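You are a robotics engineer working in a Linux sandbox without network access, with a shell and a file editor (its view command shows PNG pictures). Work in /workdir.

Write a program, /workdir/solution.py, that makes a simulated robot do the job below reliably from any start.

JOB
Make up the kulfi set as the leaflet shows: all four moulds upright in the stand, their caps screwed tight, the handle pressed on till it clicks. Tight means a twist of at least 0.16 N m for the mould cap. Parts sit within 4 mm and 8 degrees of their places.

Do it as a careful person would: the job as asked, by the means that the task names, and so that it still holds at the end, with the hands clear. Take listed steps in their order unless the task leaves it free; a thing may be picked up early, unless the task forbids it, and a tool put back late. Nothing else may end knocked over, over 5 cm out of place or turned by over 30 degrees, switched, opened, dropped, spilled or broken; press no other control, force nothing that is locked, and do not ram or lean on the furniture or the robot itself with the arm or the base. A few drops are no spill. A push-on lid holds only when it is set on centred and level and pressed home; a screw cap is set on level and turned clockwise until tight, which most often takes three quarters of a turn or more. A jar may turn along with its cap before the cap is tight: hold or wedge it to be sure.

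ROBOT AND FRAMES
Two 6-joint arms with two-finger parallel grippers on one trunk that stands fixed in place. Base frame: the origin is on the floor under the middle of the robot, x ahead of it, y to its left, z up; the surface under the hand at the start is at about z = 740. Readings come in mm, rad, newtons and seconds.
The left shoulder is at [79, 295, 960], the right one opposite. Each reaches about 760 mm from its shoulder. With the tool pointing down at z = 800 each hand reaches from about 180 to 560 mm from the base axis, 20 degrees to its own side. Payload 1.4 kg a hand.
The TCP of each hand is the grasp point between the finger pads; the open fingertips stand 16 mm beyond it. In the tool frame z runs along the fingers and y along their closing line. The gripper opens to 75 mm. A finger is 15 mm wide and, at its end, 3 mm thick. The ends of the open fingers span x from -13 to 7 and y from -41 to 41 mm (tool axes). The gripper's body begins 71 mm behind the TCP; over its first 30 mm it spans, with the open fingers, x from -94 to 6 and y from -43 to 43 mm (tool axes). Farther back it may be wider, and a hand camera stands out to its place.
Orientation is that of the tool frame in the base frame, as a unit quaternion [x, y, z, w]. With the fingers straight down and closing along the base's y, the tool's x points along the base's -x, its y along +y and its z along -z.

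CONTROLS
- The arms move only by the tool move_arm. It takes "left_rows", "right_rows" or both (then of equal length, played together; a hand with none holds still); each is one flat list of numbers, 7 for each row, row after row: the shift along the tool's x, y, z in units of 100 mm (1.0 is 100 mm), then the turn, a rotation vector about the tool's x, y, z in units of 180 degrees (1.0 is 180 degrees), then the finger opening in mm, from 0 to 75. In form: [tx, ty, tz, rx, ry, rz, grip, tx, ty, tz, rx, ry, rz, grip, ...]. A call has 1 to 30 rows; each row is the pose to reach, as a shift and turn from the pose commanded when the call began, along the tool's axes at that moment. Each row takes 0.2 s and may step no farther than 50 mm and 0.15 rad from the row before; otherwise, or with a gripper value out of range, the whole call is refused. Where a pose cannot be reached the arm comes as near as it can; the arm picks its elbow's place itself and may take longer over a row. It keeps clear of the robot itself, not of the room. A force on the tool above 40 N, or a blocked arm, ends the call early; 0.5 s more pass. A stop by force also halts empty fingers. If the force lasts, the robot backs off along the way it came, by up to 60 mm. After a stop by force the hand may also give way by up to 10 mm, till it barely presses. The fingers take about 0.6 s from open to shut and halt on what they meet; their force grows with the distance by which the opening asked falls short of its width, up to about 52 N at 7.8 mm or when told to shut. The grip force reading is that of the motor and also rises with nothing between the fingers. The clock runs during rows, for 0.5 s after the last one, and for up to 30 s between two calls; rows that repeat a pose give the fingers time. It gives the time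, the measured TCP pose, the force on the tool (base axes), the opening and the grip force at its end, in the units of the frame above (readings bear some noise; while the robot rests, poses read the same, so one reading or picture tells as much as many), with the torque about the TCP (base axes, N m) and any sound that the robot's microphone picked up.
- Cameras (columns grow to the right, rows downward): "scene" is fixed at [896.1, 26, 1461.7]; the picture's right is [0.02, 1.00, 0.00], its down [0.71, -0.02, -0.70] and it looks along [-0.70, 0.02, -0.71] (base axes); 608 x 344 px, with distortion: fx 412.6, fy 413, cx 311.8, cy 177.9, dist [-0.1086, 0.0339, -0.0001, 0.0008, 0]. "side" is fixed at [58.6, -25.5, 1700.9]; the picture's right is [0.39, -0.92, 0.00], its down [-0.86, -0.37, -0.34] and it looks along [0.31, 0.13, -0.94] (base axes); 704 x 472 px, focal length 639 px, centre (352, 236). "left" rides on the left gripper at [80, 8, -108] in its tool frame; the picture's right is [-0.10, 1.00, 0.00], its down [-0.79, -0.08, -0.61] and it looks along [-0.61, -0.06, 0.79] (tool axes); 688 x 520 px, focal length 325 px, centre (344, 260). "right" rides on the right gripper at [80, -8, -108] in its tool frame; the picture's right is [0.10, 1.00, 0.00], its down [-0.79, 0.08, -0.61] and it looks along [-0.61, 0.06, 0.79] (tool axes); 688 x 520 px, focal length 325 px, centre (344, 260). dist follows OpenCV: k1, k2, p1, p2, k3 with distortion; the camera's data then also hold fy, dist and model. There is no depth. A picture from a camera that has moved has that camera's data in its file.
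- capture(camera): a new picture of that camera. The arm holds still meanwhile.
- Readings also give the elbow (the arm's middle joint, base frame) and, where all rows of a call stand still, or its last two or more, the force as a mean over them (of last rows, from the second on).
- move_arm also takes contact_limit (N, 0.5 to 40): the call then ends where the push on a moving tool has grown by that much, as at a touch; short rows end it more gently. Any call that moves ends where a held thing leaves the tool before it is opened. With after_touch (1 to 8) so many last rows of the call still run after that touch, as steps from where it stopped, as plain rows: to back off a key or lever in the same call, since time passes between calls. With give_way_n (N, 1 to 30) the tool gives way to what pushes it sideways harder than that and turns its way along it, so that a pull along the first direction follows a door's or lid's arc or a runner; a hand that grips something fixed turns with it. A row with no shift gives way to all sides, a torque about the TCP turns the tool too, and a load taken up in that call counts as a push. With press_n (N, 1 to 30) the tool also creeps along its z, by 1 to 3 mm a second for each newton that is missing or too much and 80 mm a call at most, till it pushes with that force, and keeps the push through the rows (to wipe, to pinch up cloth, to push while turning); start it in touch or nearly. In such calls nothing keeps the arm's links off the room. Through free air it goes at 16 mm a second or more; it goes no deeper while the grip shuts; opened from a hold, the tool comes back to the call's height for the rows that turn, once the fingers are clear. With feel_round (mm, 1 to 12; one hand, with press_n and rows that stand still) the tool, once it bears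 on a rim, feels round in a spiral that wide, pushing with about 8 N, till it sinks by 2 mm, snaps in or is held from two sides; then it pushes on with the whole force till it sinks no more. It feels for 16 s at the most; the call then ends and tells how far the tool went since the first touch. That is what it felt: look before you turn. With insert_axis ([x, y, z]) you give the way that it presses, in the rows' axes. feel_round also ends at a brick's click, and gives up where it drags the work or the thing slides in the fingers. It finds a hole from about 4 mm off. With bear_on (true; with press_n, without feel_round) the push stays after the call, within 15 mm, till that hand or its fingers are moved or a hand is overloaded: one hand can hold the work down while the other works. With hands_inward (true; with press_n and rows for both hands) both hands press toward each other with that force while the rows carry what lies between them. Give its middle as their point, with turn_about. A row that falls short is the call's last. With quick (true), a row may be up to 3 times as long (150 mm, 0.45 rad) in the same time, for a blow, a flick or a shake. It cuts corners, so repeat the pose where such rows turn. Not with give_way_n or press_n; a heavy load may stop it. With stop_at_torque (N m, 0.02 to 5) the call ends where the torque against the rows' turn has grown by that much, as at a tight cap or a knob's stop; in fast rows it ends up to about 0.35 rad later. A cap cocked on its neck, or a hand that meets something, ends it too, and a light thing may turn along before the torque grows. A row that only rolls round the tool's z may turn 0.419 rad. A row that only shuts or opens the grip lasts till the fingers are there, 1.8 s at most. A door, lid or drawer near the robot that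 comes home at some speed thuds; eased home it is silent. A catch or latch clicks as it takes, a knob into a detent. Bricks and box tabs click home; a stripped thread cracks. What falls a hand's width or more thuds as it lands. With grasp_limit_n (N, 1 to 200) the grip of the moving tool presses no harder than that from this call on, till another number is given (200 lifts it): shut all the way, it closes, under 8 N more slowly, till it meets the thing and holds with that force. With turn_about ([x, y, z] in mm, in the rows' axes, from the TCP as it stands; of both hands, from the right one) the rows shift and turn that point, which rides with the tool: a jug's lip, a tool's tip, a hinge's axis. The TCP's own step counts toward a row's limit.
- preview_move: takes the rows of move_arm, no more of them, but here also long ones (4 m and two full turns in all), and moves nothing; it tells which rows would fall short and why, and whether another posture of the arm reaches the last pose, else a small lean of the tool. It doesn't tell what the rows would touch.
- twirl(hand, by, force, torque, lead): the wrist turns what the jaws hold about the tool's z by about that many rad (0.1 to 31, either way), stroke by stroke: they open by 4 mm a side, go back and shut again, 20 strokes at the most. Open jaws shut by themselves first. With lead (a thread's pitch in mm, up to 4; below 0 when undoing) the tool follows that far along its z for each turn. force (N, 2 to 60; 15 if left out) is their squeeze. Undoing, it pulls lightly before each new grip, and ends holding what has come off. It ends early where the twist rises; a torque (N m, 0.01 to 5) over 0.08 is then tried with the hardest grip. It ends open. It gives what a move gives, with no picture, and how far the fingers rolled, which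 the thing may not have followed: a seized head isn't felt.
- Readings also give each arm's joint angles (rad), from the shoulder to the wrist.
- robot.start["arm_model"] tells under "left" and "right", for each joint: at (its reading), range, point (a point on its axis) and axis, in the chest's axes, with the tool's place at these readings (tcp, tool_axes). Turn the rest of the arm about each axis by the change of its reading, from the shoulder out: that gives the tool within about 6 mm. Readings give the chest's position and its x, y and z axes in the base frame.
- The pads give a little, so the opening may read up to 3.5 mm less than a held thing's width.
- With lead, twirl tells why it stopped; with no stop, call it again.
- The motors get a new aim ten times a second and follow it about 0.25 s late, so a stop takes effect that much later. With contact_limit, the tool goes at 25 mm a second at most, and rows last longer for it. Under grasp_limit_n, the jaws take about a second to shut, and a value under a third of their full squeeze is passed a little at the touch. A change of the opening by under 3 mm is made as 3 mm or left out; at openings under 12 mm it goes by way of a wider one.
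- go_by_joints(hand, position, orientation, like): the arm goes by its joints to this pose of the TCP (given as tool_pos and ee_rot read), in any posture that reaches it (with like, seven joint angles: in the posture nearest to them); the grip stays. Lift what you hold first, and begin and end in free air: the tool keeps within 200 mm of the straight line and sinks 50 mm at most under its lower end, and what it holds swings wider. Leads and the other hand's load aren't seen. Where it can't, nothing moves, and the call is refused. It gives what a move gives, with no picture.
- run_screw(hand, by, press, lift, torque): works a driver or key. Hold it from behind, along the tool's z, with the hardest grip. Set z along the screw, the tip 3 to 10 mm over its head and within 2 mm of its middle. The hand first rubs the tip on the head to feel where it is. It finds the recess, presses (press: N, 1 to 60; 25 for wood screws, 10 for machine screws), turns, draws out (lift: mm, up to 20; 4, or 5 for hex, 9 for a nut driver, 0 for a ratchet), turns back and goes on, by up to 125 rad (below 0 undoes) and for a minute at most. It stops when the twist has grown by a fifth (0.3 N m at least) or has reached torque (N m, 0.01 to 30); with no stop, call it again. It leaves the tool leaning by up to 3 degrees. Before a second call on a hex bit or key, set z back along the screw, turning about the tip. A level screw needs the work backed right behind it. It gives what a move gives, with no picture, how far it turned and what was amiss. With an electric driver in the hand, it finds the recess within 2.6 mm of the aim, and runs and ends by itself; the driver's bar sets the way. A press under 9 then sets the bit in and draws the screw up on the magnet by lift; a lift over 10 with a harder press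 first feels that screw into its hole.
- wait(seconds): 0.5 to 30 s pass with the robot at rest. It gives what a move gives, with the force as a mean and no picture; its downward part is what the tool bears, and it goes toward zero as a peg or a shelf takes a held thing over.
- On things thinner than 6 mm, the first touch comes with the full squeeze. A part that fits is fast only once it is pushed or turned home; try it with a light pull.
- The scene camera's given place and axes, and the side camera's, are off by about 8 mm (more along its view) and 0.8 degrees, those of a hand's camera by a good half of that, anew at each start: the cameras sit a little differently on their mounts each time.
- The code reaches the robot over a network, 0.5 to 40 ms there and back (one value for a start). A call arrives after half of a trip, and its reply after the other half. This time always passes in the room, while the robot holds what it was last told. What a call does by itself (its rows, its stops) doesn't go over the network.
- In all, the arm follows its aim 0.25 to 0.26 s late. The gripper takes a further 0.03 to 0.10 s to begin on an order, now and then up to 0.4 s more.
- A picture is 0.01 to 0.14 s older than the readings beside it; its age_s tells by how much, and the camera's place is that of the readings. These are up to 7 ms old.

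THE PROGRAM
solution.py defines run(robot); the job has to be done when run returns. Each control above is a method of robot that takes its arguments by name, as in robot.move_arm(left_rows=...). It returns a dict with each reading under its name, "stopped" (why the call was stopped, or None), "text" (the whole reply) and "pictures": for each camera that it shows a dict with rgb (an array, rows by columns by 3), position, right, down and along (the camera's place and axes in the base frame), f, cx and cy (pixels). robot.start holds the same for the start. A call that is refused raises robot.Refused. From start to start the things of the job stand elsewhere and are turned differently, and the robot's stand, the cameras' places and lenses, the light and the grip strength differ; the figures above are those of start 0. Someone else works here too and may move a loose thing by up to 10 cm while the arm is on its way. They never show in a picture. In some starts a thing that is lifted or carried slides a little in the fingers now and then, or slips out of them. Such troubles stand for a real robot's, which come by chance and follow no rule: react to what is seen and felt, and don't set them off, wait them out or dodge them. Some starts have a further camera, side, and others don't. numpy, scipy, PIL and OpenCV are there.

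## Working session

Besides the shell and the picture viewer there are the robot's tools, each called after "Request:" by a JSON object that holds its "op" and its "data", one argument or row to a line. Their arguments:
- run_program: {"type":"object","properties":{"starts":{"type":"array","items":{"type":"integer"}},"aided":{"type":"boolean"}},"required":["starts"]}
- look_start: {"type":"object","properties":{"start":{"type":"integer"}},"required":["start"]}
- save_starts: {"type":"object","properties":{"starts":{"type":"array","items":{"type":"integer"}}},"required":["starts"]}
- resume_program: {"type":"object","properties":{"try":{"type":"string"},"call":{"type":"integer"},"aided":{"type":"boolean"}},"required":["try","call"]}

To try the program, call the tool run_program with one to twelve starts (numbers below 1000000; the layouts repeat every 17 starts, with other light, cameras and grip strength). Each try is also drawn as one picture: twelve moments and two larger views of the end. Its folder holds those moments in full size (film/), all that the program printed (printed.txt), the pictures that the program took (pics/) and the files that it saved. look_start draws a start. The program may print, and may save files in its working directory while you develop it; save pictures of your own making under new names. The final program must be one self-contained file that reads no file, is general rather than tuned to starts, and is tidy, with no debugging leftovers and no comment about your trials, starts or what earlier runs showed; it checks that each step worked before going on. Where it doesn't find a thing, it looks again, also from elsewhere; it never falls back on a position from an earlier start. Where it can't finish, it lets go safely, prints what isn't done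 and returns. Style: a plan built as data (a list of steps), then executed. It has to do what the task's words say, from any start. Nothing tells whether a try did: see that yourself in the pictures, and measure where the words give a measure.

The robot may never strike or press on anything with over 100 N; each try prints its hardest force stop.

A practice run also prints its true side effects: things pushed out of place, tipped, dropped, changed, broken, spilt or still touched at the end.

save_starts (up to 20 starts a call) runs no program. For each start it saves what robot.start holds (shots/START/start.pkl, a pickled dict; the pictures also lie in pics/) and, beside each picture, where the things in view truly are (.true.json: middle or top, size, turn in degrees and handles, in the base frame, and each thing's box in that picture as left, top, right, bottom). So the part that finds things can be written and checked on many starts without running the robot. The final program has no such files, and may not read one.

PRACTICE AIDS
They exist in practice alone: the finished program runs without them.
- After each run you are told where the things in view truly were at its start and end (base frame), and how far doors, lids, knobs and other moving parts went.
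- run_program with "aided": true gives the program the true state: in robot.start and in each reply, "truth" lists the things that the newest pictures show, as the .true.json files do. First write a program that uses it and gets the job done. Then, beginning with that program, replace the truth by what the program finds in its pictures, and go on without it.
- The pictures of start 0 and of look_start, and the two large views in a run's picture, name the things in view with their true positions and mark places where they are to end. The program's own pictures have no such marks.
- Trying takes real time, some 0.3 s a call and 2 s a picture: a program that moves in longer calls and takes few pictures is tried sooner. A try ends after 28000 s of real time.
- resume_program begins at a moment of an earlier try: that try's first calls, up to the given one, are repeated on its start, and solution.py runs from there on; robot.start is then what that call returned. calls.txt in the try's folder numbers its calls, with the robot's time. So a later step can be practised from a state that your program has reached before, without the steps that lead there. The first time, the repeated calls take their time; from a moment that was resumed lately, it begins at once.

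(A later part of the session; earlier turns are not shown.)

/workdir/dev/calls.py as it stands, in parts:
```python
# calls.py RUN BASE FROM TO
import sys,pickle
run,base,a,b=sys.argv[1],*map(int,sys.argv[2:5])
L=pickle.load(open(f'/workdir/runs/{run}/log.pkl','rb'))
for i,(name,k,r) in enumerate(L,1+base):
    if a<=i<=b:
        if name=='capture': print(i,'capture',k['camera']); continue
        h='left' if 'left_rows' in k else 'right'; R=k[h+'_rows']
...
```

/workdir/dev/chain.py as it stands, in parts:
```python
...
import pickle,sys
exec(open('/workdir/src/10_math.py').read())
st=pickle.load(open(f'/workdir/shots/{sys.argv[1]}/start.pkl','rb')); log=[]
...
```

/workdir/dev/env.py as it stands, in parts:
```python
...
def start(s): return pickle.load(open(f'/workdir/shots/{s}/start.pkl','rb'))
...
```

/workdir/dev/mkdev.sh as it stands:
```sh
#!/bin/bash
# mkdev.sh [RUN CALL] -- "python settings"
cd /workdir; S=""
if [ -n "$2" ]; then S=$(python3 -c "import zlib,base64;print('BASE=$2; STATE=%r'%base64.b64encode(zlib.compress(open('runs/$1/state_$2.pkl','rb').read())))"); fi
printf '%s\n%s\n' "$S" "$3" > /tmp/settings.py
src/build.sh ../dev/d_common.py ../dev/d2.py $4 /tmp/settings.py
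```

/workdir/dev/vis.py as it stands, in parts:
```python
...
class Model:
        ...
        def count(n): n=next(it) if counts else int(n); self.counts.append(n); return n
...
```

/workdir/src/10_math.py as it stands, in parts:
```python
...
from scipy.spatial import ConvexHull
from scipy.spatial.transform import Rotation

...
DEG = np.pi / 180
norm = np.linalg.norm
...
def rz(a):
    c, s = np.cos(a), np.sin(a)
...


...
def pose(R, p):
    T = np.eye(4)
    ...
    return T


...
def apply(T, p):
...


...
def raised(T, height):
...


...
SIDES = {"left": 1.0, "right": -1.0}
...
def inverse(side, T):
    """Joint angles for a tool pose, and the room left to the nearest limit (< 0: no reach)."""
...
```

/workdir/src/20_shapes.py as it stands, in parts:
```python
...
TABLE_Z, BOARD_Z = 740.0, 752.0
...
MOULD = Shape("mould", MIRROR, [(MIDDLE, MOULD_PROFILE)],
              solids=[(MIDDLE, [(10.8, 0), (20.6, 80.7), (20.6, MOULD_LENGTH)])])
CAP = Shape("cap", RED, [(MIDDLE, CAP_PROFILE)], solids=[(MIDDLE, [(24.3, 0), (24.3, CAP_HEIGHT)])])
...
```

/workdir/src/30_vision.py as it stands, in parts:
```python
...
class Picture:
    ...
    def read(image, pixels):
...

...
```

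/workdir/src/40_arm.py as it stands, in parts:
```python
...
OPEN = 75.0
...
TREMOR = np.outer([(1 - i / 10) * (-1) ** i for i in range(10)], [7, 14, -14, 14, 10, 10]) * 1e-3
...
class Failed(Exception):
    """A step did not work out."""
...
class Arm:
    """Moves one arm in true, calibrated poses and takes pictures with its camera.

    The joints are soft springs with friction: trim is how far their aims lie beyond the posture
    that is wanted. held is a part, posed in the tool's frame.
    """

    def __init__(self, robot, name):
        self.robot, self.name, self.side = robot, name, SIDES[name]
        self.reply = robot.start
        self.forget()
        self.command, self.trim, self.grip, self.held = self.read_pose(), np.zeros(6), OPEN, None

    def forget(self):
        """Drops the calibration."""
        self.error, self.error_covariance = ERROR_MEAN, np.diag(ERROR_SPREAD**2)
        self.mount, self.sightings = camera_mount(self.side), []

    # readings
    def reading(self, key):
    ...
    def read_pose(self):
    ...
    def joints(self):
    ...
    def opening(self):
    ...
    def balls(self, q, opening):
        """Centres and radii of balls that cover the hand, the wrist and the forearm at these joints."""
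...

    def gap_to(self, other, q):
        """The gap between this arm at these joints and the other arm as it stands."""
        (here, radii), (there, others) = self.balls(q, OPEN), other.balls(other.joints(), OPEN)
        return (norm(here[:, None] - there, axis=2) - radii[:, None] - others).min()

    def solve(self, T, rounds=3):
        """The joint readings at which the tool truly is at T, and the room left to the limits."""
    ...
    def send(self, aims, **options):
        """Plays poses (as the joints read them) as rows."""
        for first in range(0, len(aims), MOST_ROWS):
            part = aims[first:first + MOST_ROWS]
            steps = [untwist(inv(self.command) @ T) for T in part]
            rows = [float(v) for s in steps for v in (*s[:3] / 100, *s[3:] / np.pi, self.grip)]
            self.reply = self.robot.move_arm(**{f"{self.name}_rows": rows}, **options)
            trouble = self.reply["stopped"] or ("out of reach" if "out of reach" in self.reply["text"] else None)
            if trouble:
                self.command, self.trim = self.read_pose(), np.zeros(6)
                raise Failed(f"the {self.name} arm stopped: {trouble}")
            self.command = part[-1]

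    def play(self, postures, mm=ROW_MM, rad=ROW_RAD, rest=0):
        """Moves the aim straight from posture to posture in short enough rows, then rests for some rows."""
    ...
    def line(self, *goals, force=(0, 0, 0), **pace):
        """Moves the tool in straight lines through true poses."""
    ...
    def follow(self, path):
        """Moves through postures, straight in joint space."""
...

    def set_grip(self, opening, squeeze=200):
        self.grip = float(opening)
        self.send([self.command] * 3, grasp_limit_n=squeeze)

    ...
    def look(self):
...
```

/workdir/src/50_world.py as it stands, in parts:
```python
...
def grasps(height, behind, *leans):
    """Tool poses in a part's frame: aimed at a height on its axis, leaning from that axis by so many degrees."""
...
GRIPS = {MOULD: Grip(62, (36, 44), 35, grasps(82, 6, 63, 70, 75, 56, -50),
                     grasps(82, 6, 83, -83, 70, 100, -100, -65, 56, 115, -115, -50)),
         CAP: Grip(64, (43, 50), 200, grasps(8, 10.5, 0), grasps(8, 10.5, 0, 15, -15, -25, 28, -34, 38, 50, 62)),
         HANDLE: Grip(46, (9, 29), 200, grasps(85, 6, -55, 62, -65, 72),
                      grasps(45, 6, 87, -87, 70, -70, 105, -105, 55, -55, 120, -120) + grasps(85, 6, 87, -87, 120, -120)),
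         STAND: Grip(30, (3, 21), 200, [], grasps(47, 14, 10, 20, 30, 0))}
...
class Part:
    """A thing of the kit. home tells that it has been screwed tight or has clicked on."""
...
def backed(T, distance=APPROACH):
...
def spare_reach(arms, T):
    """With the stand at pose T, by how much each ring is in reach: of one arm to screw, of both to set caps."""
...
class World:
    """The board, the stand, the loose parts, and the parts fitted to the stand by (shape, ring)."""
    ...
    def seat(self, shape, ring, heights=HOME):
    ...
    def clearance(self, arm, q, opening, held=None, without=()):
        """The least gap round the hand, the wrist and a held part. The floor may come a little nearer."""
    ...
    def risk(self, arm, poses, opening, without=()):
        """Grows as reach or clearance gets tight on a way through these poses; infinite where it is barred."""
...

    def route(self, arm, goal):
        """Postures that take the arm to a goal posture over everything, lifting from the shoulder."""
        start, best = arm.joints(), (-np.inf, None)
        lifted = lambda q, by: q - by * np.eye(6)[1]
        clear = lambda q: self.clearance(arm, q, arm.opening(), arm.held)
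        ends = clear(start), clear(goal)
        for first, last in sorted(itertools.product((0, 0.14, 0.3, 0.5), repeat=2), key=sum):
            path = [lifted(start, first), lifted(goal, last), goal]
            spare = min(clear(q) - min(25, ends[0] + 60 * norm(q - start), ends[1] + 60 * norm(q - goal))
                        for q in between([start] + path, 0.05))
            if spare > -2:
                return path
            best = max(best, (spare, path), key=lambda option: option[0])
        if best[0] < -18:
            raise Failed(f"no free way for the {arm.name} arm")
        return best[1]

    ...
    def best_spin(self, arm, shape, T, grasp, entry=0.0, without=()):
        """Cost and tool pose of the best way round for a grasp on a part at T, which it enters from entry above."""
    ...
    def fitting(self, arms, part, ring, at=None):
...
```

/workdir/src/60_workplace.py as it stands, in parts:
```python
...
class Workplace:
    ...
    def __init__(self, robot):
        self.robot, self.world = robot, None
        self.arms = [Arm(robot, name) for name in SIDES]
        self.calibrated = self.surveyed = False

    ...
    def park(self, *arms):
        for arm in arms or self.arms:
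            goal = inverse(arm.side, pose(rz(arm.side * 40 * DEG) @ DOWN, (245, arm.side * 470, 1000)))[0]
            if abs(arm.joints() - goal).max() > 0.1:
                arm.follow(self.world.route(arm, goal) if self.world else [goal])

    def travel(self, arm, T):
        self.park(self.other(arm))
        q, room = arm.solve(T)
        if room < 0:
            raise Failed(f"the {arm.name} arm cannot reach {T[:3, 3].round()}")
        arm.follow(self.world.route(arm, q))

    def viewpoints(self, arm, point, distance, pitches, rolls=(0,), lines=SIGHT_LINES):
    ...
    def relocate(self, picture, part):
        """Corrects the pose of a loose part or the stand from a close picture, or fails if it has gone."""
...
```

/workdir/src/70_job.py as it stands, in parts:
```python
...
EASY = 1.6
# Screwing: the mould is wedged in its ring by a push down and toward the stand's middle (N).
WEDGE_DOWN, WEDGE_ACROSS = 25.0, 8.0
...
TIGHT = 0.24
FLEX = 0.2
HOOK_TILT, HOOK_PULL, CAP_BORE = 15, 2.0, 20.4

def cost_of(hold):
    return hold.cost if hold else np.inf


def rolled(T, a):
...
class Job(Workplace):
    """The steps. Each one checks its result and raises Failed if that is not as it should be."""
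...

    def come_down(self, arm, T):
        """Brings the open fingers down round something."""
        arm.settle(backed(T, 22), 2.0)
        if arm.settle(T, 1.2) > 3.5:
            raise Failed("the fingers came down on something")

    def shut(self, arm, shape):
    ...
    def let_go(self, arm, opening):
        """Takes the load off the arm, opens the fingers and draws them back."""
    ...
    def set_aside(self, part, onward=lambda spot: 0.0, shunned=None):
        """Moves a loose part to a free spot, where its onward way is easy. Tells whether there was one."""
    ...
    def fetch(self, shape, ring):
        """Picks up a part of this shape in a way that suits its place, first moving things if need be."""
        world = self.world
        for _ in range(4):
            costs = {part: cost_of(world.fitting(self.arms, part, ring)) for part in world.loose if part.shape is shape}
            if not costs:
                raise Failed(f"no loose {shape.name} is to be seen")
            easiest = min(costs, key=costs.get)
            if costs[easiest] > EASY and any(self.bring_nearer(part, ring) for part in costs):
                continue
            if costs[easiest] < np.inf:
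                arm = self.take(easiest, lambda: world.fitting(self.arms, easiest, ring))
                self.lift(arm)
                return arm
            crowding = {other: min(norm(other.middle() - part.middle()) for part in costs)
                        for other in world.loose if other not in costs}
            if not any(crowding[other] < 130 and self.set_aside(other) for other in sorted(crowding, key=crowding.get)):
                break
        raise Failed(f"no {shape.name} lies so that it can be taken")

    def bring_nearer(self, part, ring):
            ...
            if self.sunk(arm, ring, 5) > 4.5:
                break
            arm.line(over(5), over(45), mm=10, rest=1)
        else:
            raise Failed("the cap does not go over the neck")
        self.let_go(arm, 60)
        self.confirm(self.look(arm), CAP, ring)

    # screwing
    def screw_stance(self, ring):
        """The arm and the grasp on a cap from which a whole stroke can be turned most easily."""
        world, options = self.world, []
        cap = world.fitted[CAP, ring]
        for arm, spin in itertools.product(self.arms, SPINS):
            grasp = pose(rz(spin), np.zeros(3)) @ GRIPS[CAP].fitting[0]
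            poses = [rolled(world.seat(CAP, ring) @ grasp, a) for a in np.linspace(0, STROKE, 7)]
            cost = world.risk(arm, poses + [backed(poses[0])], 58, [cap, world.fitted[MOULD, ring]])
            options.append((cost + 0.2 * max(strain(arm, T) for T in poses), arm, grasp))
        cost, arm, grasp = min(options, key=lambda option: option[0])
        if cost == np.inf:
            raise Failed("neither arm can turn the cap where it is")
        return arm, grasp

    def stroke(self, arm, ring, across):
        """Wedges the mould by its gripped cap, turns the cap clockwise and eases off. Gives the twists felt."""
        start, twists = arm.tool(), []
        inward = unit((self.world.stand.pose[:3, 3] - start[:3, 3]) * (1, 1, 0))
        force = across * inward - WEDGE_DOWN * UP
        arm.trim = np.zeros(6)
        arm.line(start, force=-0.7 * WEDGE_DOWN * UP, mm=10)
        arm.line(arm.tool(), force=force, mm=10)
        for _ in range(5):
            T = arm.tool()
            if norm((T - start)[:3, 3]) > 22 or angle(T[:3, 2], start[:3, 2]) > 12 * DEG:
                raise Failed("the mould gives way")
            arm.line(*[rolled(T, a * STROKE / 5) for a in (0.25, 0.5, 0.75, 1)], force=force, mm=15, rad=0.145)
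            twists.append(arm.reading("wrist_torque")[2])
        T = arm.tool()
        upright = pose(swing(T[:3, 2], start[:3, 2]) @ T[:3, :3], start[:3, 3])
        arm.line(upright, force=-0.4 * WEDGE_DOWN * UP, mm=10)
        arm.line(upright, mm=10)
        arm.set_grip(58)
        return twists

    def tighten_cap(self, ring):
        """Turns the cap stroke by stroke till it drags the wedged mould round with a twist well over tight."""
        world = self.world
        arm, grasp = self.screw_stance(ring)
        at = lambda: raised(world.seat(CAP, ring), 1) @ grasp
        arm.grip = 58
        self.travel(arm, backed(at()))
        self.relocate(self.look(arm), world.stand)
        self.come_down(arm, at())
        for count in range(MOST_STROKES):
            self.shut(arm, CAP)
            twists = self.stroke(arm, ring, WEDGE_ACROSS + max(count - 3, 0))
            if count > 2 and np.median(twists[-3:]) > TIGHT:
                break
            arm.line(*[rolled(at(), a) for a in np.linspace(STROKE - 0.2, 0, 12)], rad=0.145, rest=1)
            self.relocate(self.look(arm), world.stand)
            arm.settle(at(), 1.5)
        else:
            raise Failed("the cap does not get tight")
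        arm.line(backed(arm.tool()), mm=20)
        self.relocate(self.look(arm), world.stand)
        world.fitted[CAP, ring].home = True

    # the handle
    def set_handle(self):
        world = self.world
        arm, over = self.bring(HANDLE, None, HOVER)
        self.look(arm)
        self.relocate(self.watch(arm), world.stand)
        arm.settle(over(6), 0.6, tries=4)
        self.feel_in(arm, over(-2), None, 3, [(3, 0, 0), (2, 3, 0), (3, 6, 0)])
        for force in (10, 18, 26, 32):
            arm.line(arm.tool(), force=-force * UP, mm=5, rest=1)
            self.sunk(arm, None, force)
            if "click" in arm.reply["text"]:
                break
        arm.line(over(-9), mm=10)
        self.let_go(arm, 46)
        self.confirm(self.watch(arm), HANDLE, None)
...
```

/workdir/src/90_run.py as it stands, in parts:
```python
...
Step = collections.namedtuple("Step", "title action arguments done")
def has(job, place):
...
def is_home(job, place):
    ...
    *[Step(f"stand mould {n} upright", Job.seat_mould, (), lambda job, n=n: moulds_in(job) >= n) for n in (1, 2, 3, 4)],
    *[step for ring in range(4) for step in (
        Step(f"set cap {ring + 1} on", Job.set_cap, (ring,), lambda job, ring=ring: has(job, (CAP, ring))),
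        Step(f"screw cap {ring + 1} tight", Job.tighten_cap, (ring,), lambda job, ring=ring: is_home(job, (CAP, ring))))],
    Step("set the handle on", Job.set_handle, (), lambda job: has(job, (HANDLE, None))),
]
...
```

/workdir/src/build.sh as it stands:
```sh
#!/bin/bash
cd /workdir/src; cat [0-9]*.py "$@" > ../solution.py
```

Request:
{"op": "resume_program", "data": {
  "try": "026_start0",
  "call": 209,
  "aided": true
}}

```text
start 0: the program crashed; ended at 505 s after 84 calls; force stops 0; side effects: kulfi cap3 is still touched; picture: runs/028_start0/film.png
truly, at the start (base frame, mm): kulfi mould middle [298.0, 245.0, 768.0], turned -90.0 degrees; kulfi mould middle [298.0, 320.0, 768.0], turned -90.0 degrees; kulfi mould middle [433.0, 245.0, 768.0], turned -90.0 degrees; kulfi mould middle [433.0, 320.0, 768.0], turned -90.0 degrees; mould cap middle [282.0, 121.0, 760.0], turned 65.0 degrees; mould cap middle [363.0, -234.0, 760.0], turned -110.0 degrees; mould cap middle [456.0, -157.0, 760.0], turned 74.0 degrees; mould cap middle [289.0, -102.0, 760.0], turned 138.0 degrees; stand handle middle [266.0, -197.0, 763.0], turned -87.0 degrees; green kit board middle [365.0, 55.0, 750.0], turned -90.0 degrees; kulfi stand middle [415.0, 55.0, 779.0], turned -90.0 degrees; kulfi set leaflet middle [640.0, 60.0, 873.0], turned -94.0 degrees
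truly, at the end (base frame, mm): kulfi mould middle [405.0, 36.0, 805.0], turned 163.0 degrees; kulfi mould middle [394.0, -41.0, 805.0], turned -164.0 degrees; kulfi mould middle [318.0, -31.0, 805.0], turned -174.0 degrees; kulfi mould middle [329.0, 45.0, 804.0], turned 175.0 degrees; mould cap middle [282.0, 121.0, 760.0], turned 65.0 degrees; mould cap middle [363.0, -234.0, 760.0], turned -110.0 degrees; mould cap middle [456.0, -157.0, 760.0], turned 74.0 degrees; mould cap middle [406.0, 38.0, 849.0], turned -26.0 degrees; stand handle middle [267.0, -197.0, 764.0], turned -19.0 degrees; green kit board middle [365.0, 55.0, 750.0], turned -90.0 degrees; kulfi stand middle [361.0, 2.0, 779.0], turned -98.0 degrees; kulfi set leaflet middle [640.0, 60.0, 873.0], turned -94.0 degrees
.14/0.02(0.7) F [ 0.3 -1.   1.4] [ 1.5 -0.1  0.3] pos [ 0.1  1.4 -0.1]
    back -0.04 [-0.7 -0.9  0.5]
3 g 47.2 0.13/0.02(0.6) 0.11/-0.02(0.8) 0.11/0.01(0.6) 0.15/-0.02(0.6) F [5.2 5.  1.6] [ 1.5 -0.1  0.3] pos [-0.2  1.   0.9]
    back -0.02 [ 0.  -0.7  1.2]
    cap [407.0, 53.0, 851.0] 1 -10.0 mould [406.0, 53.0, 805.0] 1 -107.0 rel 263.0 [368.0, 15.0, 779.0]
4 g 47.3 0.11/-0.03(0.5) 0.15/0.01(0.7) 0.12/-0.08(0.6) 0.12/-0.01(0.9) F [3.9 4.3 1.6] [ 1.5 -0.1  0.3] pos [0.4 0.4 1.2]
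    back -0.09 [-1.5  0.4  1.7]
5 g 47.3 0.09/0.02(0.7) 0.09/0.02(0.5) 0.10/-0.04(0.8) 0.12/-0.02(0.7) F [-0.4 -1.1  0.6] [ 1.5 -0.1  0.3] pos [0.1 0.3 0.6]
    back -0.08 [-0.6 -0.1  1.1]
6 g 47.3 0.08/-0.06(0.8) 0.10/0.03(0.7) 0.15/-0.03(0.5) 0.13/-0.02(0.8) F [ 0.8 -0.2  3.5] [ 1.5 -0.1  0.3] pos [-0.2  1.2  0.7]
    back -0.03 [-0.6 -0.6  1.1]
    cap [406.0, 53.0, 850.0] 1 161.0 mould [406.0, 53.0, 805.0] 1 -107.0 rel 92.0 [368.0, 15.0, 779.0]
7 g 47.0 -0.06/-0.04(0.2) 0.08/-0.03(0.6) 0.08/-0.04(0.7) 0.14/-0.03(0.6) F [4.3 4.7 0.2] [ 1.5 -0.1  0.3] pos [-0.4  0.9  0.8]
    back -0.04 [-0.4  0.1  1.3]
    cap [406.0, 53.0, 849.0] 1 97.0 mould [406.0, 53.0, 805.0] 1 -107.0 rel 156.0 [368.0, 16.0, 779.0]
8 g 46.4 0.24/-0.15(1.2) 0.40/-0.31(2.0) 0.71/-0.55(4.5) 0.57/-0.53(3.4) F [4.9 3.2 1.2] [ 1.5 -0.1  0.3] pos [-0.5 -1.8  1.2]
    back -0.08 [0.7 0.1 1.3]
    cap [405.0, 52.0, 849.0] 0 37.0 mould [405.0, 52.0, 805.0] 0 -134.0 rel 189.0 [367.0, 15.0, 779.0]
    >> 84 stopped in row 3 (left hand): the held thing left the tool; the commanded pose is now the measured one
Traceback (most recent call last):
  File "solution.py", line 1744, in run
    S.line(at(a),rad=.1); r=S.reply; e=rotvec(S.tool()[:3,:3]@at(a)[:3,:3].T)[2]/DEG
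    ~~~~~~^^^^^^^^^^^^^^
  File "solution.py", line 682, in line
    self.play([self.aim_for(T, force) for T in goals], **pace)
    ~~~~~~~~~^^^^^^^^^^^^^^^^^^^^^^^^^^^^^^^^^^^^^^^^^^^^^^^^^
  File "solution.py", line 671, in play
    self.send(rows + [last] * rest)
    ~~~~~~~~~^^^^^^^^^^^^^^^^^^^^^^
  File "solution.py", line 660, in send
    raise Failed(f"the {self.name} arm stopped: {trouble}")
<run_path>.Failed: the right arm stopped: stopped in row 3 (left hand): the held thing left the tool; the commanded pose is now the measured one
```

```bash
cd /workdir && head -14 runs/028_start0/printed.txt; python3 dev/calls.py 028_start0 209 280 295 | cut -c1-260; ls runs/028_start0/pics | head -20
```

```text
holder 37.3 [407.4  58.2 828.2] [407.8  58.6 827.6]
held cap [406.0, 53.0, 854.0] 0 -117.0 mould [406.0, 53.0, 805.0] 0 -108.0 rel 9.0 [368.0, 15.0, 779.0]
0 g 47.0 0.09/-0.05(0.4) 0.12/0.00(0.6) 0.15/-0.04(0.8) 0.11/-0.03(0.7) F [2.5 2.5 0.7] [ 1.5 -0.1  0.3] pos [-1.  -0.6 -1.5]
    back -0.1 [-0.8  0.1  0.8]
    cap [407.0, 53.0, 853.0] 0 180.0 mould [406.0, 53.0, 805.0] 0 -107.0 rel 73.0 [368.0, 15.0, 779.0]
1 g 46.4 0.13/-0.03(0.8) 0.10/0.02(0.9) 0.12/-0.04(0.9) 0.13/-0.05(0.7) F [-1.  -1.6 -0.1] [ 1.5 -0.1  0.3] pos [0.8 1.1 0.5]
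    back 0.06 [-0.5  0.8  0.7]
2 g 47.0 0.12/-0.04(0.8) 0.12/-0.05(0.8) 0.13/0.00(0.8) 0.14/0.02(0.7) F [ 0.3 -1.   1.4] [ 1.5 -0.1  0.3] pos [ 0.1  1.4 -0.1]
    back -0.04 [-0.7 -0.9  0.5]
3 g 47.2 0.13/0.02(0.6) 0.11/-0.02(0.8) 0.11/0.01(0.6) 0.15/-0.02(0.6) F [5.2 5.  1.6] [ 1.5 -0.1  0.3] pos [-0.2  1.   0.9]
    back -0.02 [ 0.  -0.7  1.2]
    cap [407.0, 53.0, 851.0] 1 -10.0 mould [406.0, 53.0, 805.0] 1 -107.0 rel 263.0 [368.0, 15.0, 779.0]
4 g 47.3 0.11/-0.03(0.5) 0.15/0.01(0.7) 0.12/-0.08(0.6) 0.12/-0.01(0.9) F [3.9 4.3 1.6] [ 1.5 -0.1  0.3] pos [0.4 0.4 1.2]
    back -0.09 [-1.5  0.4  1.7]
248_left.json
248_left.png
250_left.json
250_left.png
254_scene.json
254_scene.png
257_right.json
257_right.png
268_scene.json
268_scene.png
291_scene.json
291_scene.png
314_scene.json
314_scene.png
322_scene.json
322_scene.png
330_scene.json
330_scene.pngTraceback (most recent call last):
  File "/workdir/dev/calls.py", line 4, in <module>
    L=pickle.load(open(f'/workdir/runs/{run}/log.pkl','rb'))
                  ~~~~^^^^^^^^^^^^^^^^^^^^^^^^^^^^^^^^^^^^^
FileNotFoundError: [Errno 2] No such file or directory: '/workdir/runs/028_start0/log.pkl'
```

View /workdir/runs/028_start0/film.png

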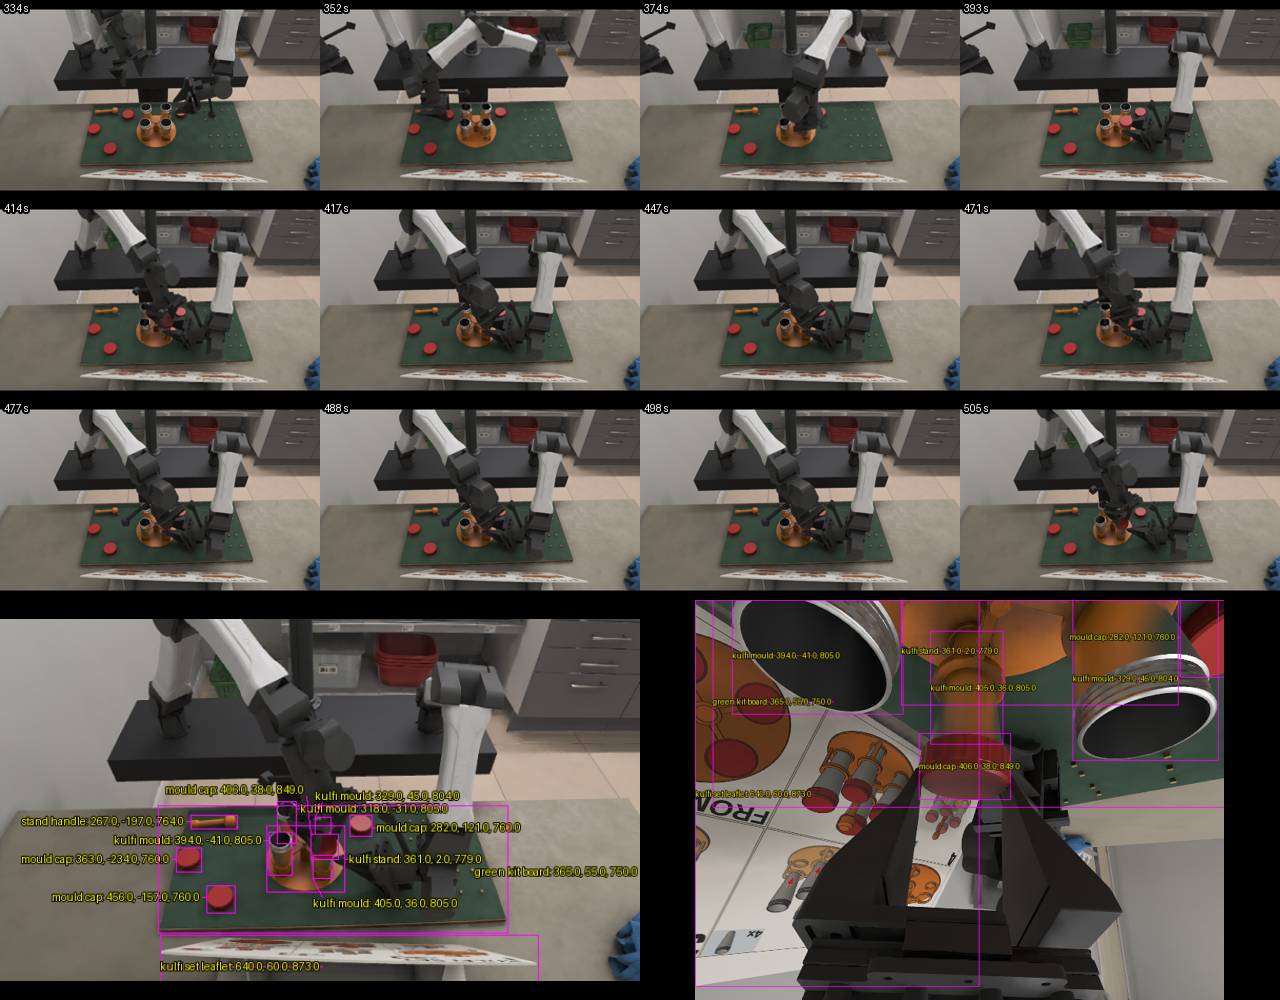

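```bash
cd /workdir
python3 - <<'EOF'
def sub(p,a,b,n=1):
    s=open(p).read(); assert s.count(a)>=1,(p,a); open(p,'w').write(s.replace(a,b) if n==0 else s.replace(a,b,n))
A='src/40_arm.py'
sub(A,'''    The joints are soft springs with friction: trim is how far their aims lie beyond the posture
    that is wanted. held is a part, posed in the tool's frame.
    """

    def __init__(self, robot, name):
        self.robot, self.name, self.side = robot, name, SIDES[name]
        self.reply = robot.start
''','''    The joints are soft springs with friction: trim is how far their aims lie beyond the posture
    that is wanted. held is a part, posed in the tool's frame. Both arms share the newest reply.
    """

    def __init__(self, robot, name, reply):
        self.robot, self.name, self.side, self.reply = robot, name, SIDES[name], reply
''')
sub(A,'''            self.reply = self.robot.move_arm(**{f"{self.name}_rows": rows}, **options)
''','''            self.reply.update(self.robot.move_arm(**{f"{self.name}_rows": rows}, **options))
''')
sub(A,'''    def gap_to(self, other, q):
        """The gap between this arm at these joints and the other arm as it stands."""
        (here, radii), (there, others) = self.balls(q, OPEN), other.balls(other.joints(), OPEN)
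        return (norm(here[:, None] - there, axis=2) - radii[:, None] - others).min()
''','''    def gap_to(self, other, q, other_q=None):
        """The gap between this arm and the other one, at these joints. Fingers may come nearer to fingers."""
        here, radii = self.balls(q, self.grip)
        there, others = other.balls(other.joints() if other_q is None else other_q, other.grip)
        return (cdist(here, there) - radii[:, None] - others + 10 * np.outer(radii == 0, others == 0)).min()
''')
sub('src/10_math.py','from scipy.spatial.transform','from scipy.spatial.distance import cdist\nfrom scipy.spatial.transform')
sub(A,'''    def set_grip(self''','''    def regain(self):
        """Finds the commanded pose again after a stop: in free air and without friction, it is where the tool rests."""
        aim = inverse(self.side, self.command)[0]
        self.play([*(aim + TREMOR), aim], mm=12, rest=1)
        self.command = self.read_pose()

    def set_grip(self''')
W='src/60_workplace.py'
sub(W,'''        self.arms = [Arm(robot, name) for name in SIDES]
''','''        reply = dict(robot.start)
        self.arms = [Arm(robot, name, reply) for name in SIDES]
''')
sub(W,'''    def travel(self, arm, T):
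        self.park(self.other(arm))
        q, room = arm.solve(T)
        if room < 0:
            raise Failed(f"the {arm.name} arm cannot reach {T[:3, 3].round()}")
        arm.follow(self.world.route(arm, q))
''','''    def travel(self, arm, T, alone=True):
        if alone:
            self.park(self.other(arm))
        q, room = arm.solve(T)
        if room < 0:
            raise Failed(f"the {arm.name} arm cannot reach {T[:3, 3].round()}")
        arm.follow(self.world.route(arm, q, self.other(arm)))
''')
sub(W,'self.world.route(arm, goal) if','self.world.route(arm, goal, self.other(arm)) if')
V='src/50_world.py'
sub(V,'''    def route(self, arm, goal):
        """Postures that take the arm to a goal posture over everything, lifting from the shoulder."""''','''    def route(self, arm, goal, other):
        """Postures that take the arm to a goal posture over everything and past the other arm, lifting from the shoulder."""''')
sub(V,'clear = lambda q: self.clearance(arm, q, arm.opening(), arm.held)','clear = lambda q: min(self.clearance(arm, q, arm.opening(), arm.held), arm.gap_to(other, q))')
J='src/70_job.py'; s=open(J).read()
old=s[s.index("    # screwing"):s.index("    # the handle")]
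new='''    # screwing
    def screw_stance(self, ring):
        """The best Stance for screwing a cap, with the hands leaning in from opposite sides; None if there is none."""
        world, stances = self.world, []
        own = [world.fitted[MOULD, ring], world.fitted[CAP, ring]]
        for holder, grasp, spin in itertools.product(self.arms, HOLDING, np.arange(0, 360, 7.5) * DEG):
            hold, turner = rolled(world.seat(MOULD, ring), spin) @ grasp, self.other(holder)
            cost = world.risk(holder, [hold, backed(hold, 15), backed(hold)], SCREW_OPENING, own)
            if cost == np.inf:
                continue

            def free(turn):
                q, room = turner.solve(rolled(world.seat(CAP, ring), turn) @ TURNING, 1)
                return (room > 0.12 and turner.gap_to(holder, q, holder.solve(hold, 1)[0]) > 11
                        and world.clearance(turner, q, SCREW_OPENING, without=own) > 6)

            for possible, turns in itertools.groupby(spin + np.arange(32, -33, -8) * DEG, free):
                turns = list(turns)
                if possible and len(turns) > 3:
                    stances.append(Stance(cost + 8 / len(turns), holder, rolled(np.eye(4), spin) @ grasp, turns))
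        return min(stances, key=lambda stance: stance.cost, default=None)

    def stroke(self, turner, poses):
        """Turns the gripped cap on through these poses, in small steps once it bites. Tells whether it got tight."""
        twist_felt = 0.0
        for index, T in enumerate(poses[1:], 1):
            if twist_felt > BITING or index % 2 == 0 or index == len(poses) - 1:
                turner.line(T, rad=0.1)
                twist_felt = (turner.reading("wrist_torque")[2] - self.other(turner).reading("wrist_torque")[2]) / 2
                if twist_felt > TIGHT:
                    return True
        return False

    def tighten_cap(self, ring):
        """One hand holds the mould; the other turns the cap clockwise, stroke by stroke, till it is tight."""
        world = self.world
        for arm in self.arms:
            arm.grip = SCREW_OPENING
        stance = self.screw_stance(ring)
        while not stance and self.make_room([world.fitted[CAP, ring]], 260):
            stance = self.screw_stance(ring)
        if not stance:
            raise Failed("the hands have no room round the mould")
        holder, turner = stance.holder, self.other(stance.holder)
        hold = lambda: world.seat(MOULD, ring) @ stance.grasp
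        self.approach(holder, hold)
        self.come_down(holder, hold())
        self.shut(holder, MOULD)
        poses = [rolled(raised(world.seat(CAP, ring), 2), turn) @ TURNING for turn in stance.turns]
        middle = poses[len(poses) // 2]
        self.travel(turner, backed(middle, 60), alone=False)
        self.come_down(turner, middle)
        for _ in range(int(MOST_TURN / (stance.turns[0] - stance.turns[-1]))):
            turner.line(middle, poses[0], rest=1)
            self.shut(turner, CAP)
            tight = self.stroke(turner, poses)
            turner.set_grip(SCREW_OPENING)
            if tight:
                break
        else:
            raise Failed("the cap does not get tight")
        turner.line(middle, backed(middle, 60), mm=20)
        self.let_go(holder, SCREW_OPENING)
        self.relocate(self.look(holder), world.stand)
        world.fitted[CAP, ring].home = True

'''
s=s.replace(old,new)
s=s.replace(s[s.index("# Screwing: the mould"):s.index("FLEX = 0.2")],'''# Screwing: the grasps on the mould and on its cap, and the twists (N m) at which the cap bites and is well tight.
HOLDING, TURNING, SCREW_OPENING = grasps(68, 4, -66, -60), grasps(11, 8, 33)[0], 58
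BITING, TIGHT, MOST_TURN = 0.14, 0.3, 900 * DEG
''')
s=s.replace('''

def cost_of(hold):''','''
Stance = collections.namedtuple("Stance", "cost holder grasp turns")


def cost_of(hold):''')
s=s.replace('''            crowding = {other: min(norm(other.middle() - part.middle()) for part in costs)
                        for other in world.loose if other not in costs}
            if not any(crowding[other] < 130 and self.set_aside(other) for other in sorted(crowding, key=crowding.get)):
                break
        raise Failed(f"no {shape.name} lies so that it can be taken")
''','''            if not self.make_room(list(costs), 130):
                break
        raise Failed(f"no {shape.name} lies so that it can be taken")

    def make_room(self, parts, within):
        """Sets aside the loose part that crowds these parts most. Tells whether there was one."""
        crowding = lambda point: min(norm(point - part.middle()) for part in parts)
        others = sorted((other for other in self.world.loose if other not in parts), key=lambda other: crowding(other.middle()))
        return any(self.set_aside(other, lambda spot: 0.0 if crowding(apply(spot, other.shape.centre)) > within else np.inf)
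                   for other in others if crowding(other.middle()) < within)
''')
s=s.replace('''    def come_down(self, arm, T):''','''    def approach(self, arm, goal):
        """Brings the hand before a pose on the stand, which goal() gives by the newest picture."""
        for _ in range(3):
            before = goal()
            self.travel(arm, backed(before))
            self.relocate(self.look(arm), self.world.stand)
            if norm((goal() - before)[:3, 3]) < 8:
                return
        raise Failed("the stand does not keep still")

    def come_down(self, arm, T):''')
open(J,'w').write(s)
sub('src/90_run.py','''    *[step for ring in range(4) for step in (
        Step(f"set cap {ring + 1} on", Job.set_cap, (ring,), lambda job, ring=ring: has(job, (CAP, ring))),
        Step(f"screw cap {ring + 1} tight", Job.tighten_cap, (ring,), lambda job, ring=ring: is_home(job, (CAP, ring))))],
''','''    *[Step(f"set cap {n + 1} on", Job.set_cap, (n,), lambda job, n=n: has(job, (CAP, n))) for n in range(4)],
    *[Step(f"screw cap {n + 1} tight", Job.tighten_cap, (n,), lambda job, n=n: is_home(job, (CAP, n))) for n in range(4)],
''')
EOF
cat > dev/feas.py <<'EOF'
exec(open('/workdir/dev/env.py').read())
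class R: start=start(0); Refused=Exception
j=Job(R)
for a in j.arms: a.grip=58
def world(xy,turn=0,board=None):
    w=World(pose(np.eye(3),(*(board or (xy[0]+30,xy[1])),BOARD_Z)),pose(rz(turn*DEG),(*xy,BOARD_Z)))
    for sh in (MOULD,CAP):
        for r in range(4): w.fitted[sh,r]=Part(sh,w.seat(sh,r))
    return w
turn=float(sys.argv[1]); t=time.time()
for y in (0,30,55,105)[:int(sys.argv[2])]:
    for x in (330,350,370,390,415,440,465):
        j.world=world((x,y),turn); out=[]
        for ring in range(4):
            s=j.screw_stance(ring); out.append('   --    ' if not s else f'{s.holder.name[0]} {len(s.turns)} {s.cost:4.1f} ')
        cs=[min(j.world.best_spin(a,CAP,j.world.seat(CAP,r),GRIPS[CAP].fitting[0],27,[j.world.fitted[CAP,r],j.world.fitted[MOULD,r]])[0] for a in j.arms) for r in range(4)]
        print(x,y,'|'.join(out),'caps',np.array(cs),'spare',round(spare_reach(j.arms,j.world.stand.pose)),round(time.time()-t))
EOF
python3 dev/feas.py 0 4
```

```text
330 0 l 7  1.1 |l 7  1.3 |r 7  1.3 |r 7  1.1  caps [0.1 0.  0.  0.1] spare 47 2
350 0 l 7  1.1 |l 7  1.3 |r 7  1.3 |r 7  1.1  caps [0.2 0.  0.  0.2] spare 34 3
370 0 l 7  1.1 |l 7  1.3 |r 7  1.3 |r 7  1.1  caps [0.2 0.  0.  0.2] spare 19 5
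390 0 l 7  1.1 |l 7  1.3 |r 7  1.3 |r 7  1.1  caps [0.3 0.1 0.1 0.3] spare 3 7
415 0 l 7  1.1 |l 7  1.3 |r 7  1.3 |r 7  1.1  caps [0.5 0.1 0.1 0.5] spare -17 8
440 0 l 7  1.2 |l 7  1.3 |r 7  1.3 |r 7  1.2  caps [1.1 0.2 0.2 1.1] spare -38 9
465 0 l 4  2.0 |l 7  1.3 |r 7  1.3 |r 4  2.0  caps [inf 0.3 0.3 inf] spare -60 10
330 30 l 7  1.1 |l 7  1.3 |r 7  2.1 |r 7  1.1  caps [0.1 0.  0.  0.2] spare 25 12
350 30 l 7  1.1 |l 7  1.3 |r 7  1.8 |r 7  1.1  caps [0.1 0.  0.1 0.2] spare 12 13
370 30 l 7  1.1 |l 7  1.2 |r 7  1.6 |r 7  1.1  caps [0.2 0.  0.1 0.4] spare -2 15
390 30 l 7  1.1 |l 7  1.2 |r 7  1.5 |r 7  1.1  caps [0.2 0.  0.1 0.6] spare -16 16
415 30 l 7  1.3 |l 7  1.1 |r 7  1.3 |r 7  1.1  caps [0.4 0.1 0.2 0.8] spare -35 18
440 30 l 5  1.6 |l 7  1.1 |r 7  1.3 |r 7  1.1  caps [0.7 0.1 0.3 inf] spare -55 19
465 30    --    |l 7  1.1 |r 7  1.3 |r 6  2.0  caps [inf 0.2 0.6 inf] spare -76 20
330 55 l 7  1.1 |l 7  1.1 |   --    |r 7  1.1  caps [0.  0.  0.  0.2] spare 5 22
350 55 l 7  1.1 |l 7  1.1 |   --    |r 7  1.1  caps [0.1 0.  0.  0.2] spare -7 23
370 55 l 7  1.1 |l 7  1.1 |   --    |r 7  1.1  caps [0.1 0.  0.1 0.3] spare -20 25
390 55 l 7  1.1 |l 7  1.1 |r 7  2.1 |r 7  1.1  caps [0.2 0.  0.1 0.5] spare -34 26
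415 55 l 5  1.6 |l 7  1.1 |r 7  1.8 |r 7  1.2  caps [0.3 0.  0.2 0.8] spare -51 27
440 55    --    |l 7  1.1 |r 7  1.6 |r 7  1.2  caps [0.5 0.1 0.3 inf] spare -69 29
465 55    --    |l 7  1.1 |r 7  1.4 |r 7  1.7  caps [0.9 0.2 0.5 inf] spare -87 30
330 105 l 7  1.1 |l 7  1.1 |   --    |r 7  1.1  caps [0.  0.  0.  0.1] spare -35 32
350 105 l 6  1.3 |l 7  1.1 |   --    |r 7  1.1  caps [0.  0.  0.  0.1] spare -46 33
370 105 l 5  1.6 |l 7  1.1 |   --    |r 7  1.2  caps [0.1 0.  0.  0.2] spare -59 35
390 105 l 4  2.0 |l 7  1.1 |   --    |r 7  1.2  caps [0.1 0.  0.  0.2] spare -71 36
415 105    --    |l 7  1.1 |   --    |r 7  1.4  caps [0.2 0.  0.1 0.4] spare -87 38
440 105    --    |l 6  1.3 |   --    |r 7  1.8  caps [0.3 0.  0.1 0.7] spare -104 39
465 105    --    |l 4  2.0 |   --    |r 7  1.6  caps [0.5 0.1 0.2 inf] spare -122 39
```

```bash
cd /workdir && (python3 dev/feas.py 8 2 > /tmp/f8.txt & python3 dev/feas.py 16 1 > /tmp/f16.txt; wait; cat /tmp/f8.txt /tmp/f16.txt)
sed -i "s/wrap(Job,'stroke',.*/wrap(Job,'stroke',lambda s,r,t,*a: print('    ',N(s),'stroke',r,t.reading('wrist_torque')[2],s.other(t).reading('wrist_torque')[2]) if VERBOSE or r else None)/" dev/d2.py
dev/mkdev.sh 026_start0 209 "STOP_ON_FAIL=True; UNTIL='set the handle'"
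```

```text
330 0 l 7  1.1 |   --    |r 7  1.1 |r 7  1.1  caps [0.1 0.  0.  0.1] spare 43 2
350 0 l 7  1.1 |   --    |r 7  1.1 |r 7  1.1  caps [0.1 0.  0.  0.2] spare 28 3
370 0 l 7  1.1 |   --    |r 7  1.1 |r 7  1.1  caps [0.2 0.  0.  0.3] spare 12 5
390 0 l 7  1.1 |   --    |r 7  1.1 |r 7  1.1  caps [0.3 0.1 0.1 0.4] spare -4 6
415 0 l 7  1.1 |l 7  2.1 |r 7  1.1 |r 7  1.1  caps [0.4 0.1 0.1 0.7] spare -25 8
440 0 l 7  1.2 |l 7  1.9 |r 7  1.1 |r 6  1.4  caps [0.8 0.2 0.2 inf] spare -46 9
465 0 l 4  2.0 |l 7  1.7 |r 7  1.1 |r 4  2.0  caps [inf 0.3 0.3 inf] spare -67 10
330 30 l 7  1.1 |l 7  1.8 |r 7  1.3 |r 7  1.1  caps [0.  0.  0.  0.2] spare 23 11
350 30 l 7  1.1 |l 7  1.7 |r 7  1.3 |r 7  1.1  caps [0.1 0.  0.1 0.3] spare 8 13
370 30 l 7  1.1 |l 7  1.5 |r 7  1.3 |r 7  1.1  caps [0.1 0.  0.1 0.4] spare -7 15
390 30 l 7  1.1 |l 7  1.4 |r 7  1.2 |r 7  1.1  caps [0.2 0.  0.1 0.7] spare -22 16
415 30 l 7  1.2 |l 7  1.3 |r 7  1.1 |r 7  1.1  caps [0.3 0.1 0.2 inf] spare -42 17
440 30 l 5  1.6 |l 7  1.3 |r 7  1.1 |r 7  1.2  caps [0.6 0.1 0.3 inf] spare -62 18
465 30    --    |l 7  1.3 |r 7  1.1 |r 5  2.0  caps [0.9 0.2 0.5 inf] spare -83 19
330 0 l 7  1.1 |   --    |r 7  1.1 |r 7  1.1  caps [0.1 0.  0.  0.2] spare 36 2
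350 0 l 7  1.1 |   --    |r 7  1.1 |r 7  1.1  caps [0.1 0.  0.  0.2] spare 21 4
370 0 l 7  1.1 |   --    |r 7  1.1 |r 7  1.1  caps [0.2 0.  0.  0.3] spare 5 5
390 0 l 7  1.1 |   --    |r 7  1.1 |r 7  1.1  caps [0.2 0.1 0.1 0.5] spare -11 7
415 0 l 7  1.1 |   --    |r 7  1.1 |r 7  1.1  caps [0.4 0.1 0.1 0.8] spare -32 8
440 0 l 7  1.1 |   --    |r 7  1.1 |r 6  1.4  caps [0.7 0.2 0.2 inf] spare -52 9
465 0 l 5  1.9 |   --    |r 7  1.1 |r 4  2.0  caps [inf 0.3 0.3 inf] spare -74 10
```

Request:
{"op": "resume_program", "data": {
  "try": "026_start0",
  "call": 209,
  "aided": true
}}

```text
start 0: the program ran to its end; ended at 1053 s after 401 calls; force stops 0; side effects: none; picture: runs/029_start0/film.png
truly, at the start (base frame, mm): kulfi mould middle [298.0, 245.0, 768.0], turned -90.0 degrees; kulfi mould middle [298.0, 320.0, 768.0], turned -90.0 degrees; kulfi mould middle [433.0, 245.0, 768.0], turned -90.0 degrees; kulfi mould middle [433.0, 320.0, 768.0], turned -90.0 degrees; mould cap middle [282.0, 121.0, 760.0], turned 65.0 degrees; mould cap middle [363.0, -234.0, 760.0], turned -110.0 degrees; mould cap middle [456.0, -157.0, 760.0], turned 74.0 degrees; mould cap middle [289.0, -102.0, 760.0], turned 138.0 degrees; stand handle middle [266.0, -197.0, 763.0], turned -87.0 degrees; green kit board middle [365.0, 55.0, 750.0], turned -90.0 degrees; kulfi stand middle [415.0, 55.0, 779.0], turned -90.0 degrees; kulfi set leaflet middle [640.0, 60.0, 873.0], turned -94.0 degrees
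truly, at the end (base frame, mm): kulfi mould middle [399.0, 52.0, 804.0], turned -108.0 degrees; kulfi mould middle [407.0, -24.0, 804.0], turned -147.0 degrees; kulfi mould middle [331.0, -31.0, 804.0], turned -170.0 degrees; kulfi mould middle [323.0, 45.0, 804.0], turned -178.0 degrees; mould cap middle [323.0, 45.0, 849.0], turned 147.0 degrees; mould cap middle [407.0, -24.0, 849.0], turned 15.0 degrees; mould cap middle [331.0, -31.0, 849.0], turned -87.0 degrees; mould cap middle [399.0, 52.0, 849.0], turned 66.0 degrees; stand handle middle [267.0, -197.0, 764.0], turned -19.0 degrees; kulfi stand middle [365.0, 10.0, 779.0], turned -85.0 degrees; green kit board middle [365.0, 55.0, 750.0], turned -90.0 degrees; kulfi set leaflet middle [640.0, 60.0, 873.0], turned -94.0 degrees
left 47.3 [327.1 -26.2 860.1] z [ 28.9 -39.  -75.8]
     #500 stroke False 0.11 0.0
     #503 shut cap left 46.6 [327.4 -26.5 860.2] z [ 29.1 -39.3 -75.6]
     #506 stroke False 0.07 -0.07
     #509 shut cap left 47.3 [327.  -26.1 859.7] z [ 29.  -39.2 -75.6]
     #512 stroke False 0.22 -0.14
     #515 shut cap left 46.8 [327.4 -26.  860. ] z [ 29.1 -39.2 -75.6]
     #516 stroke True 0.4 -0.26
     #522 seen stand [363.7  10.8 779.9] tilt 0.2 dir 34 | true [365.0, 10.0, 779.0] tilt 0 off [-1.3  0.8  0.9]
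#522 == screw cap 4 tight  (real 1008, busy 995, t None)
     #526 seen stand [364.3  11.5 780.2] tilt 0.3 dir 18 | true [365.0, 10.0, 779.0] tilt 0 off [-0.7  1.5  1.2]
     #528 settle 0.8 [414.2 -45.3 833.7] trim [ -3.7  -0.7  -5.6  17.1  -0.1 -15.6]
     #530 settle 0.6 [407.2 -26.5 824.8] trim [ -3.5  -4.6  -3.9  13.9  -0.7 -13.1]
     #531 shut mould right 37.1 [406.9 -26.1 824.5] z [-28.6  77.1 -36.7]
     #534 settle 1.7 [402.8  -7.  878.8] trim [0. 0. 0. 0. 0. 0.]
     #535 settle 1.2 [405.2 -18.7 860.3] trim [0. 0. 0. 0. 0. 0.]
     #537 shut cap left 47.2 [403.  -18.3 858.9] z [ 28.1 -39.5 -75.8]
     #540 stroke False 0.1 -0.02
     #543 shut cap left 46.8 [403.1 -18.1 858.9] z [ 28.4 -39.5 -75.7]
     #546 stroke False 0.09 0.0
     #549 shut cap left 47.5 [402.6 -18.4 858.7] z [ 28.2 -39.6 -75.7]
     #552 stroke False 0.05 -0.01
     #555 shut cap left 46.4 [402.6 -19.  858.8] z [ 28.1 -39.7 -75.7]
     #558 stroke False 0.1 -0.03
     #561 shut cap left 47.3 [402.7 -18.2 859. ] z [ 28.3 -39.7 -75.7]
     #564 stroke False 0.09 -0.04
     #567 shut cap left 47.2 [404.  -18.4 860. ] z [ 28.3 -39.9 -75.6]
     #570 stroke False 0.1 -0.05
     #573 shut cap left 47.0 [403.5 -18.  859.7] z [ 28.4 -39.6 -75.6]
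     #576 stroke False 0.12 -0.04
     #579 shut cap left 47.3 [403.5 -18.2 859.7] z [ 28.1 -39.9 -75.6]
     #582 stroke False 0.11 -0.02
     #585 shut cap left 47.0 [403.4 -18.6 859.8] z [ 28.5 -39.7 -75.6]
     #588 stroke False 0.1 -0.02
     #591 shut cap left 47.5 [403.6 -18.7 859.3] z [ 28.2 -39.6 -75.7]
     #594 stroke False 0.12 0.01
     #597 shut cap left 47.0 [403.  -18.7 859.9] z [ 27.9 -39.8 -75.7]
     #600 stroke False 0.24 -0.14
     #603 shut cap left 47.2 [403.7 -18.7 860.1] z [ 28.5 -39.7 -75.6]
     #604 stroke True 0.41 -0.26
     #610 seen stand [364.5  11.5 780.2] tilt 0.3 dir 8 | true [365.0, 10.0, 779.0] tilt 0 off [-0.5  1.5  1.2]
#610 == set the handle on  (real 1243, busy 1229, t None)
end real 1243 calls 401
```

```bash
cd /workdir
grep -E "==|sunk|True|seen stand|FAIL|>>" runs/029_start0/printed.txt | cut -c1-170
```

```text
#209 == set cap 2 on  (real 0, busy 0, t 0)
     #218 seen stand [367.   16.  779.8] tilt 0.1 dir 53 | true [368.0, 15.0, 779.0] tilt 0 off [-1.   1.   0.8]
     #222 sunk 8.0 5 F [ 0.4 -0.5  4.6] tilt 0.5
#226 == set cap 3 on  (real 51, busy 47, t None)
     #236 seen stand [363.5  13.8 779.8] tilt 0.1 dir 122 | true [364.0, 13.0, 779.0] tilt 0 off [-0.5  0.8  0.8]
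     #240 sunk 7.1 5 F [2.2 1.6 6.8] tilt 0.6
#244 == set cap 4 on  (real 109, busy 104, t None)
     #253 seen stand [365.1  11.6 779.7] tilt 0.1 dir 105 | true [366.0, 10.0, 779.0] tilt 0 off [-0.9  1.6  0.7]
     #257 sunk 7.6 5 F [1.7 0.1 6.9] tilt 0.4
#261 == screw cap 1 tight  (real 154, busy 147, t None)
     #264 seen stand [365.3   7.3 781.2] tilt 0.0 dir 152 | true [367.0, 9.0, 779.0] tilt 0 off [-1.7 -1.7  2.2]
     #342 stroke True 0.39 -0.31
     #348 seen stand [366.3   9.9 781.9] tilt 0.0 dir -140 | true [366.0, 9.0, 779.0] tilt 0 off [0.3 0.9 2.9]
#348 == screw cap 2 tight  (real 457, busy 449, t None)
     #352 seen stand [365.3   9.1 781.7] tilt 0.1 dir -76 | true [366.0, 9.0, 779.0] tilt 0 off [-0.7  0.1  2.7]
     #428 stroke True 0.33 -0.3
     #434 seen stand [365.6  11.  782. ] tilt 0.1 dir -30 | true [366.0, 10.0, 779.0] tilt 0 off [-0.4  1.   3. ]
#434 == screw cap 3 tight  (real 760, busy 751, t None)
     #438 seen stand [364.2  11.  780.6] tilt 0.1 dir 4 | true [366.0, 10.0, 779.0] tilt 0 off [-1.8  1.   1.6]
     #516 stroke True 0.4 -0.26
     #522 seen stand [363.7  10.8 779.9] tilt 0.2 dir 34 | true [365.0, 10.0, 779.0] tilt 0 off [-1.3  0.8  0.9]
#522 == screw cap 4 tight  (real 1008, busy 995, t None)
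     #526 seen stand [364.3  11.5 780.2] tilt 0.3 dir 18 | true [365.0, 10.0, 779.0] tilt 0 off [-0.7  1.5  1.2]
     #604 stroke True 0.41 -0.26
     #610 seen stand [364.5  11.5 780.2] tilt 0.3 dir 8 | true [365.0, 10.0, 779.0] tilt 0 off [-0.5  1.5  1.2]
#610 == set the handle on  (real 1243, busy 1229, t None)
```

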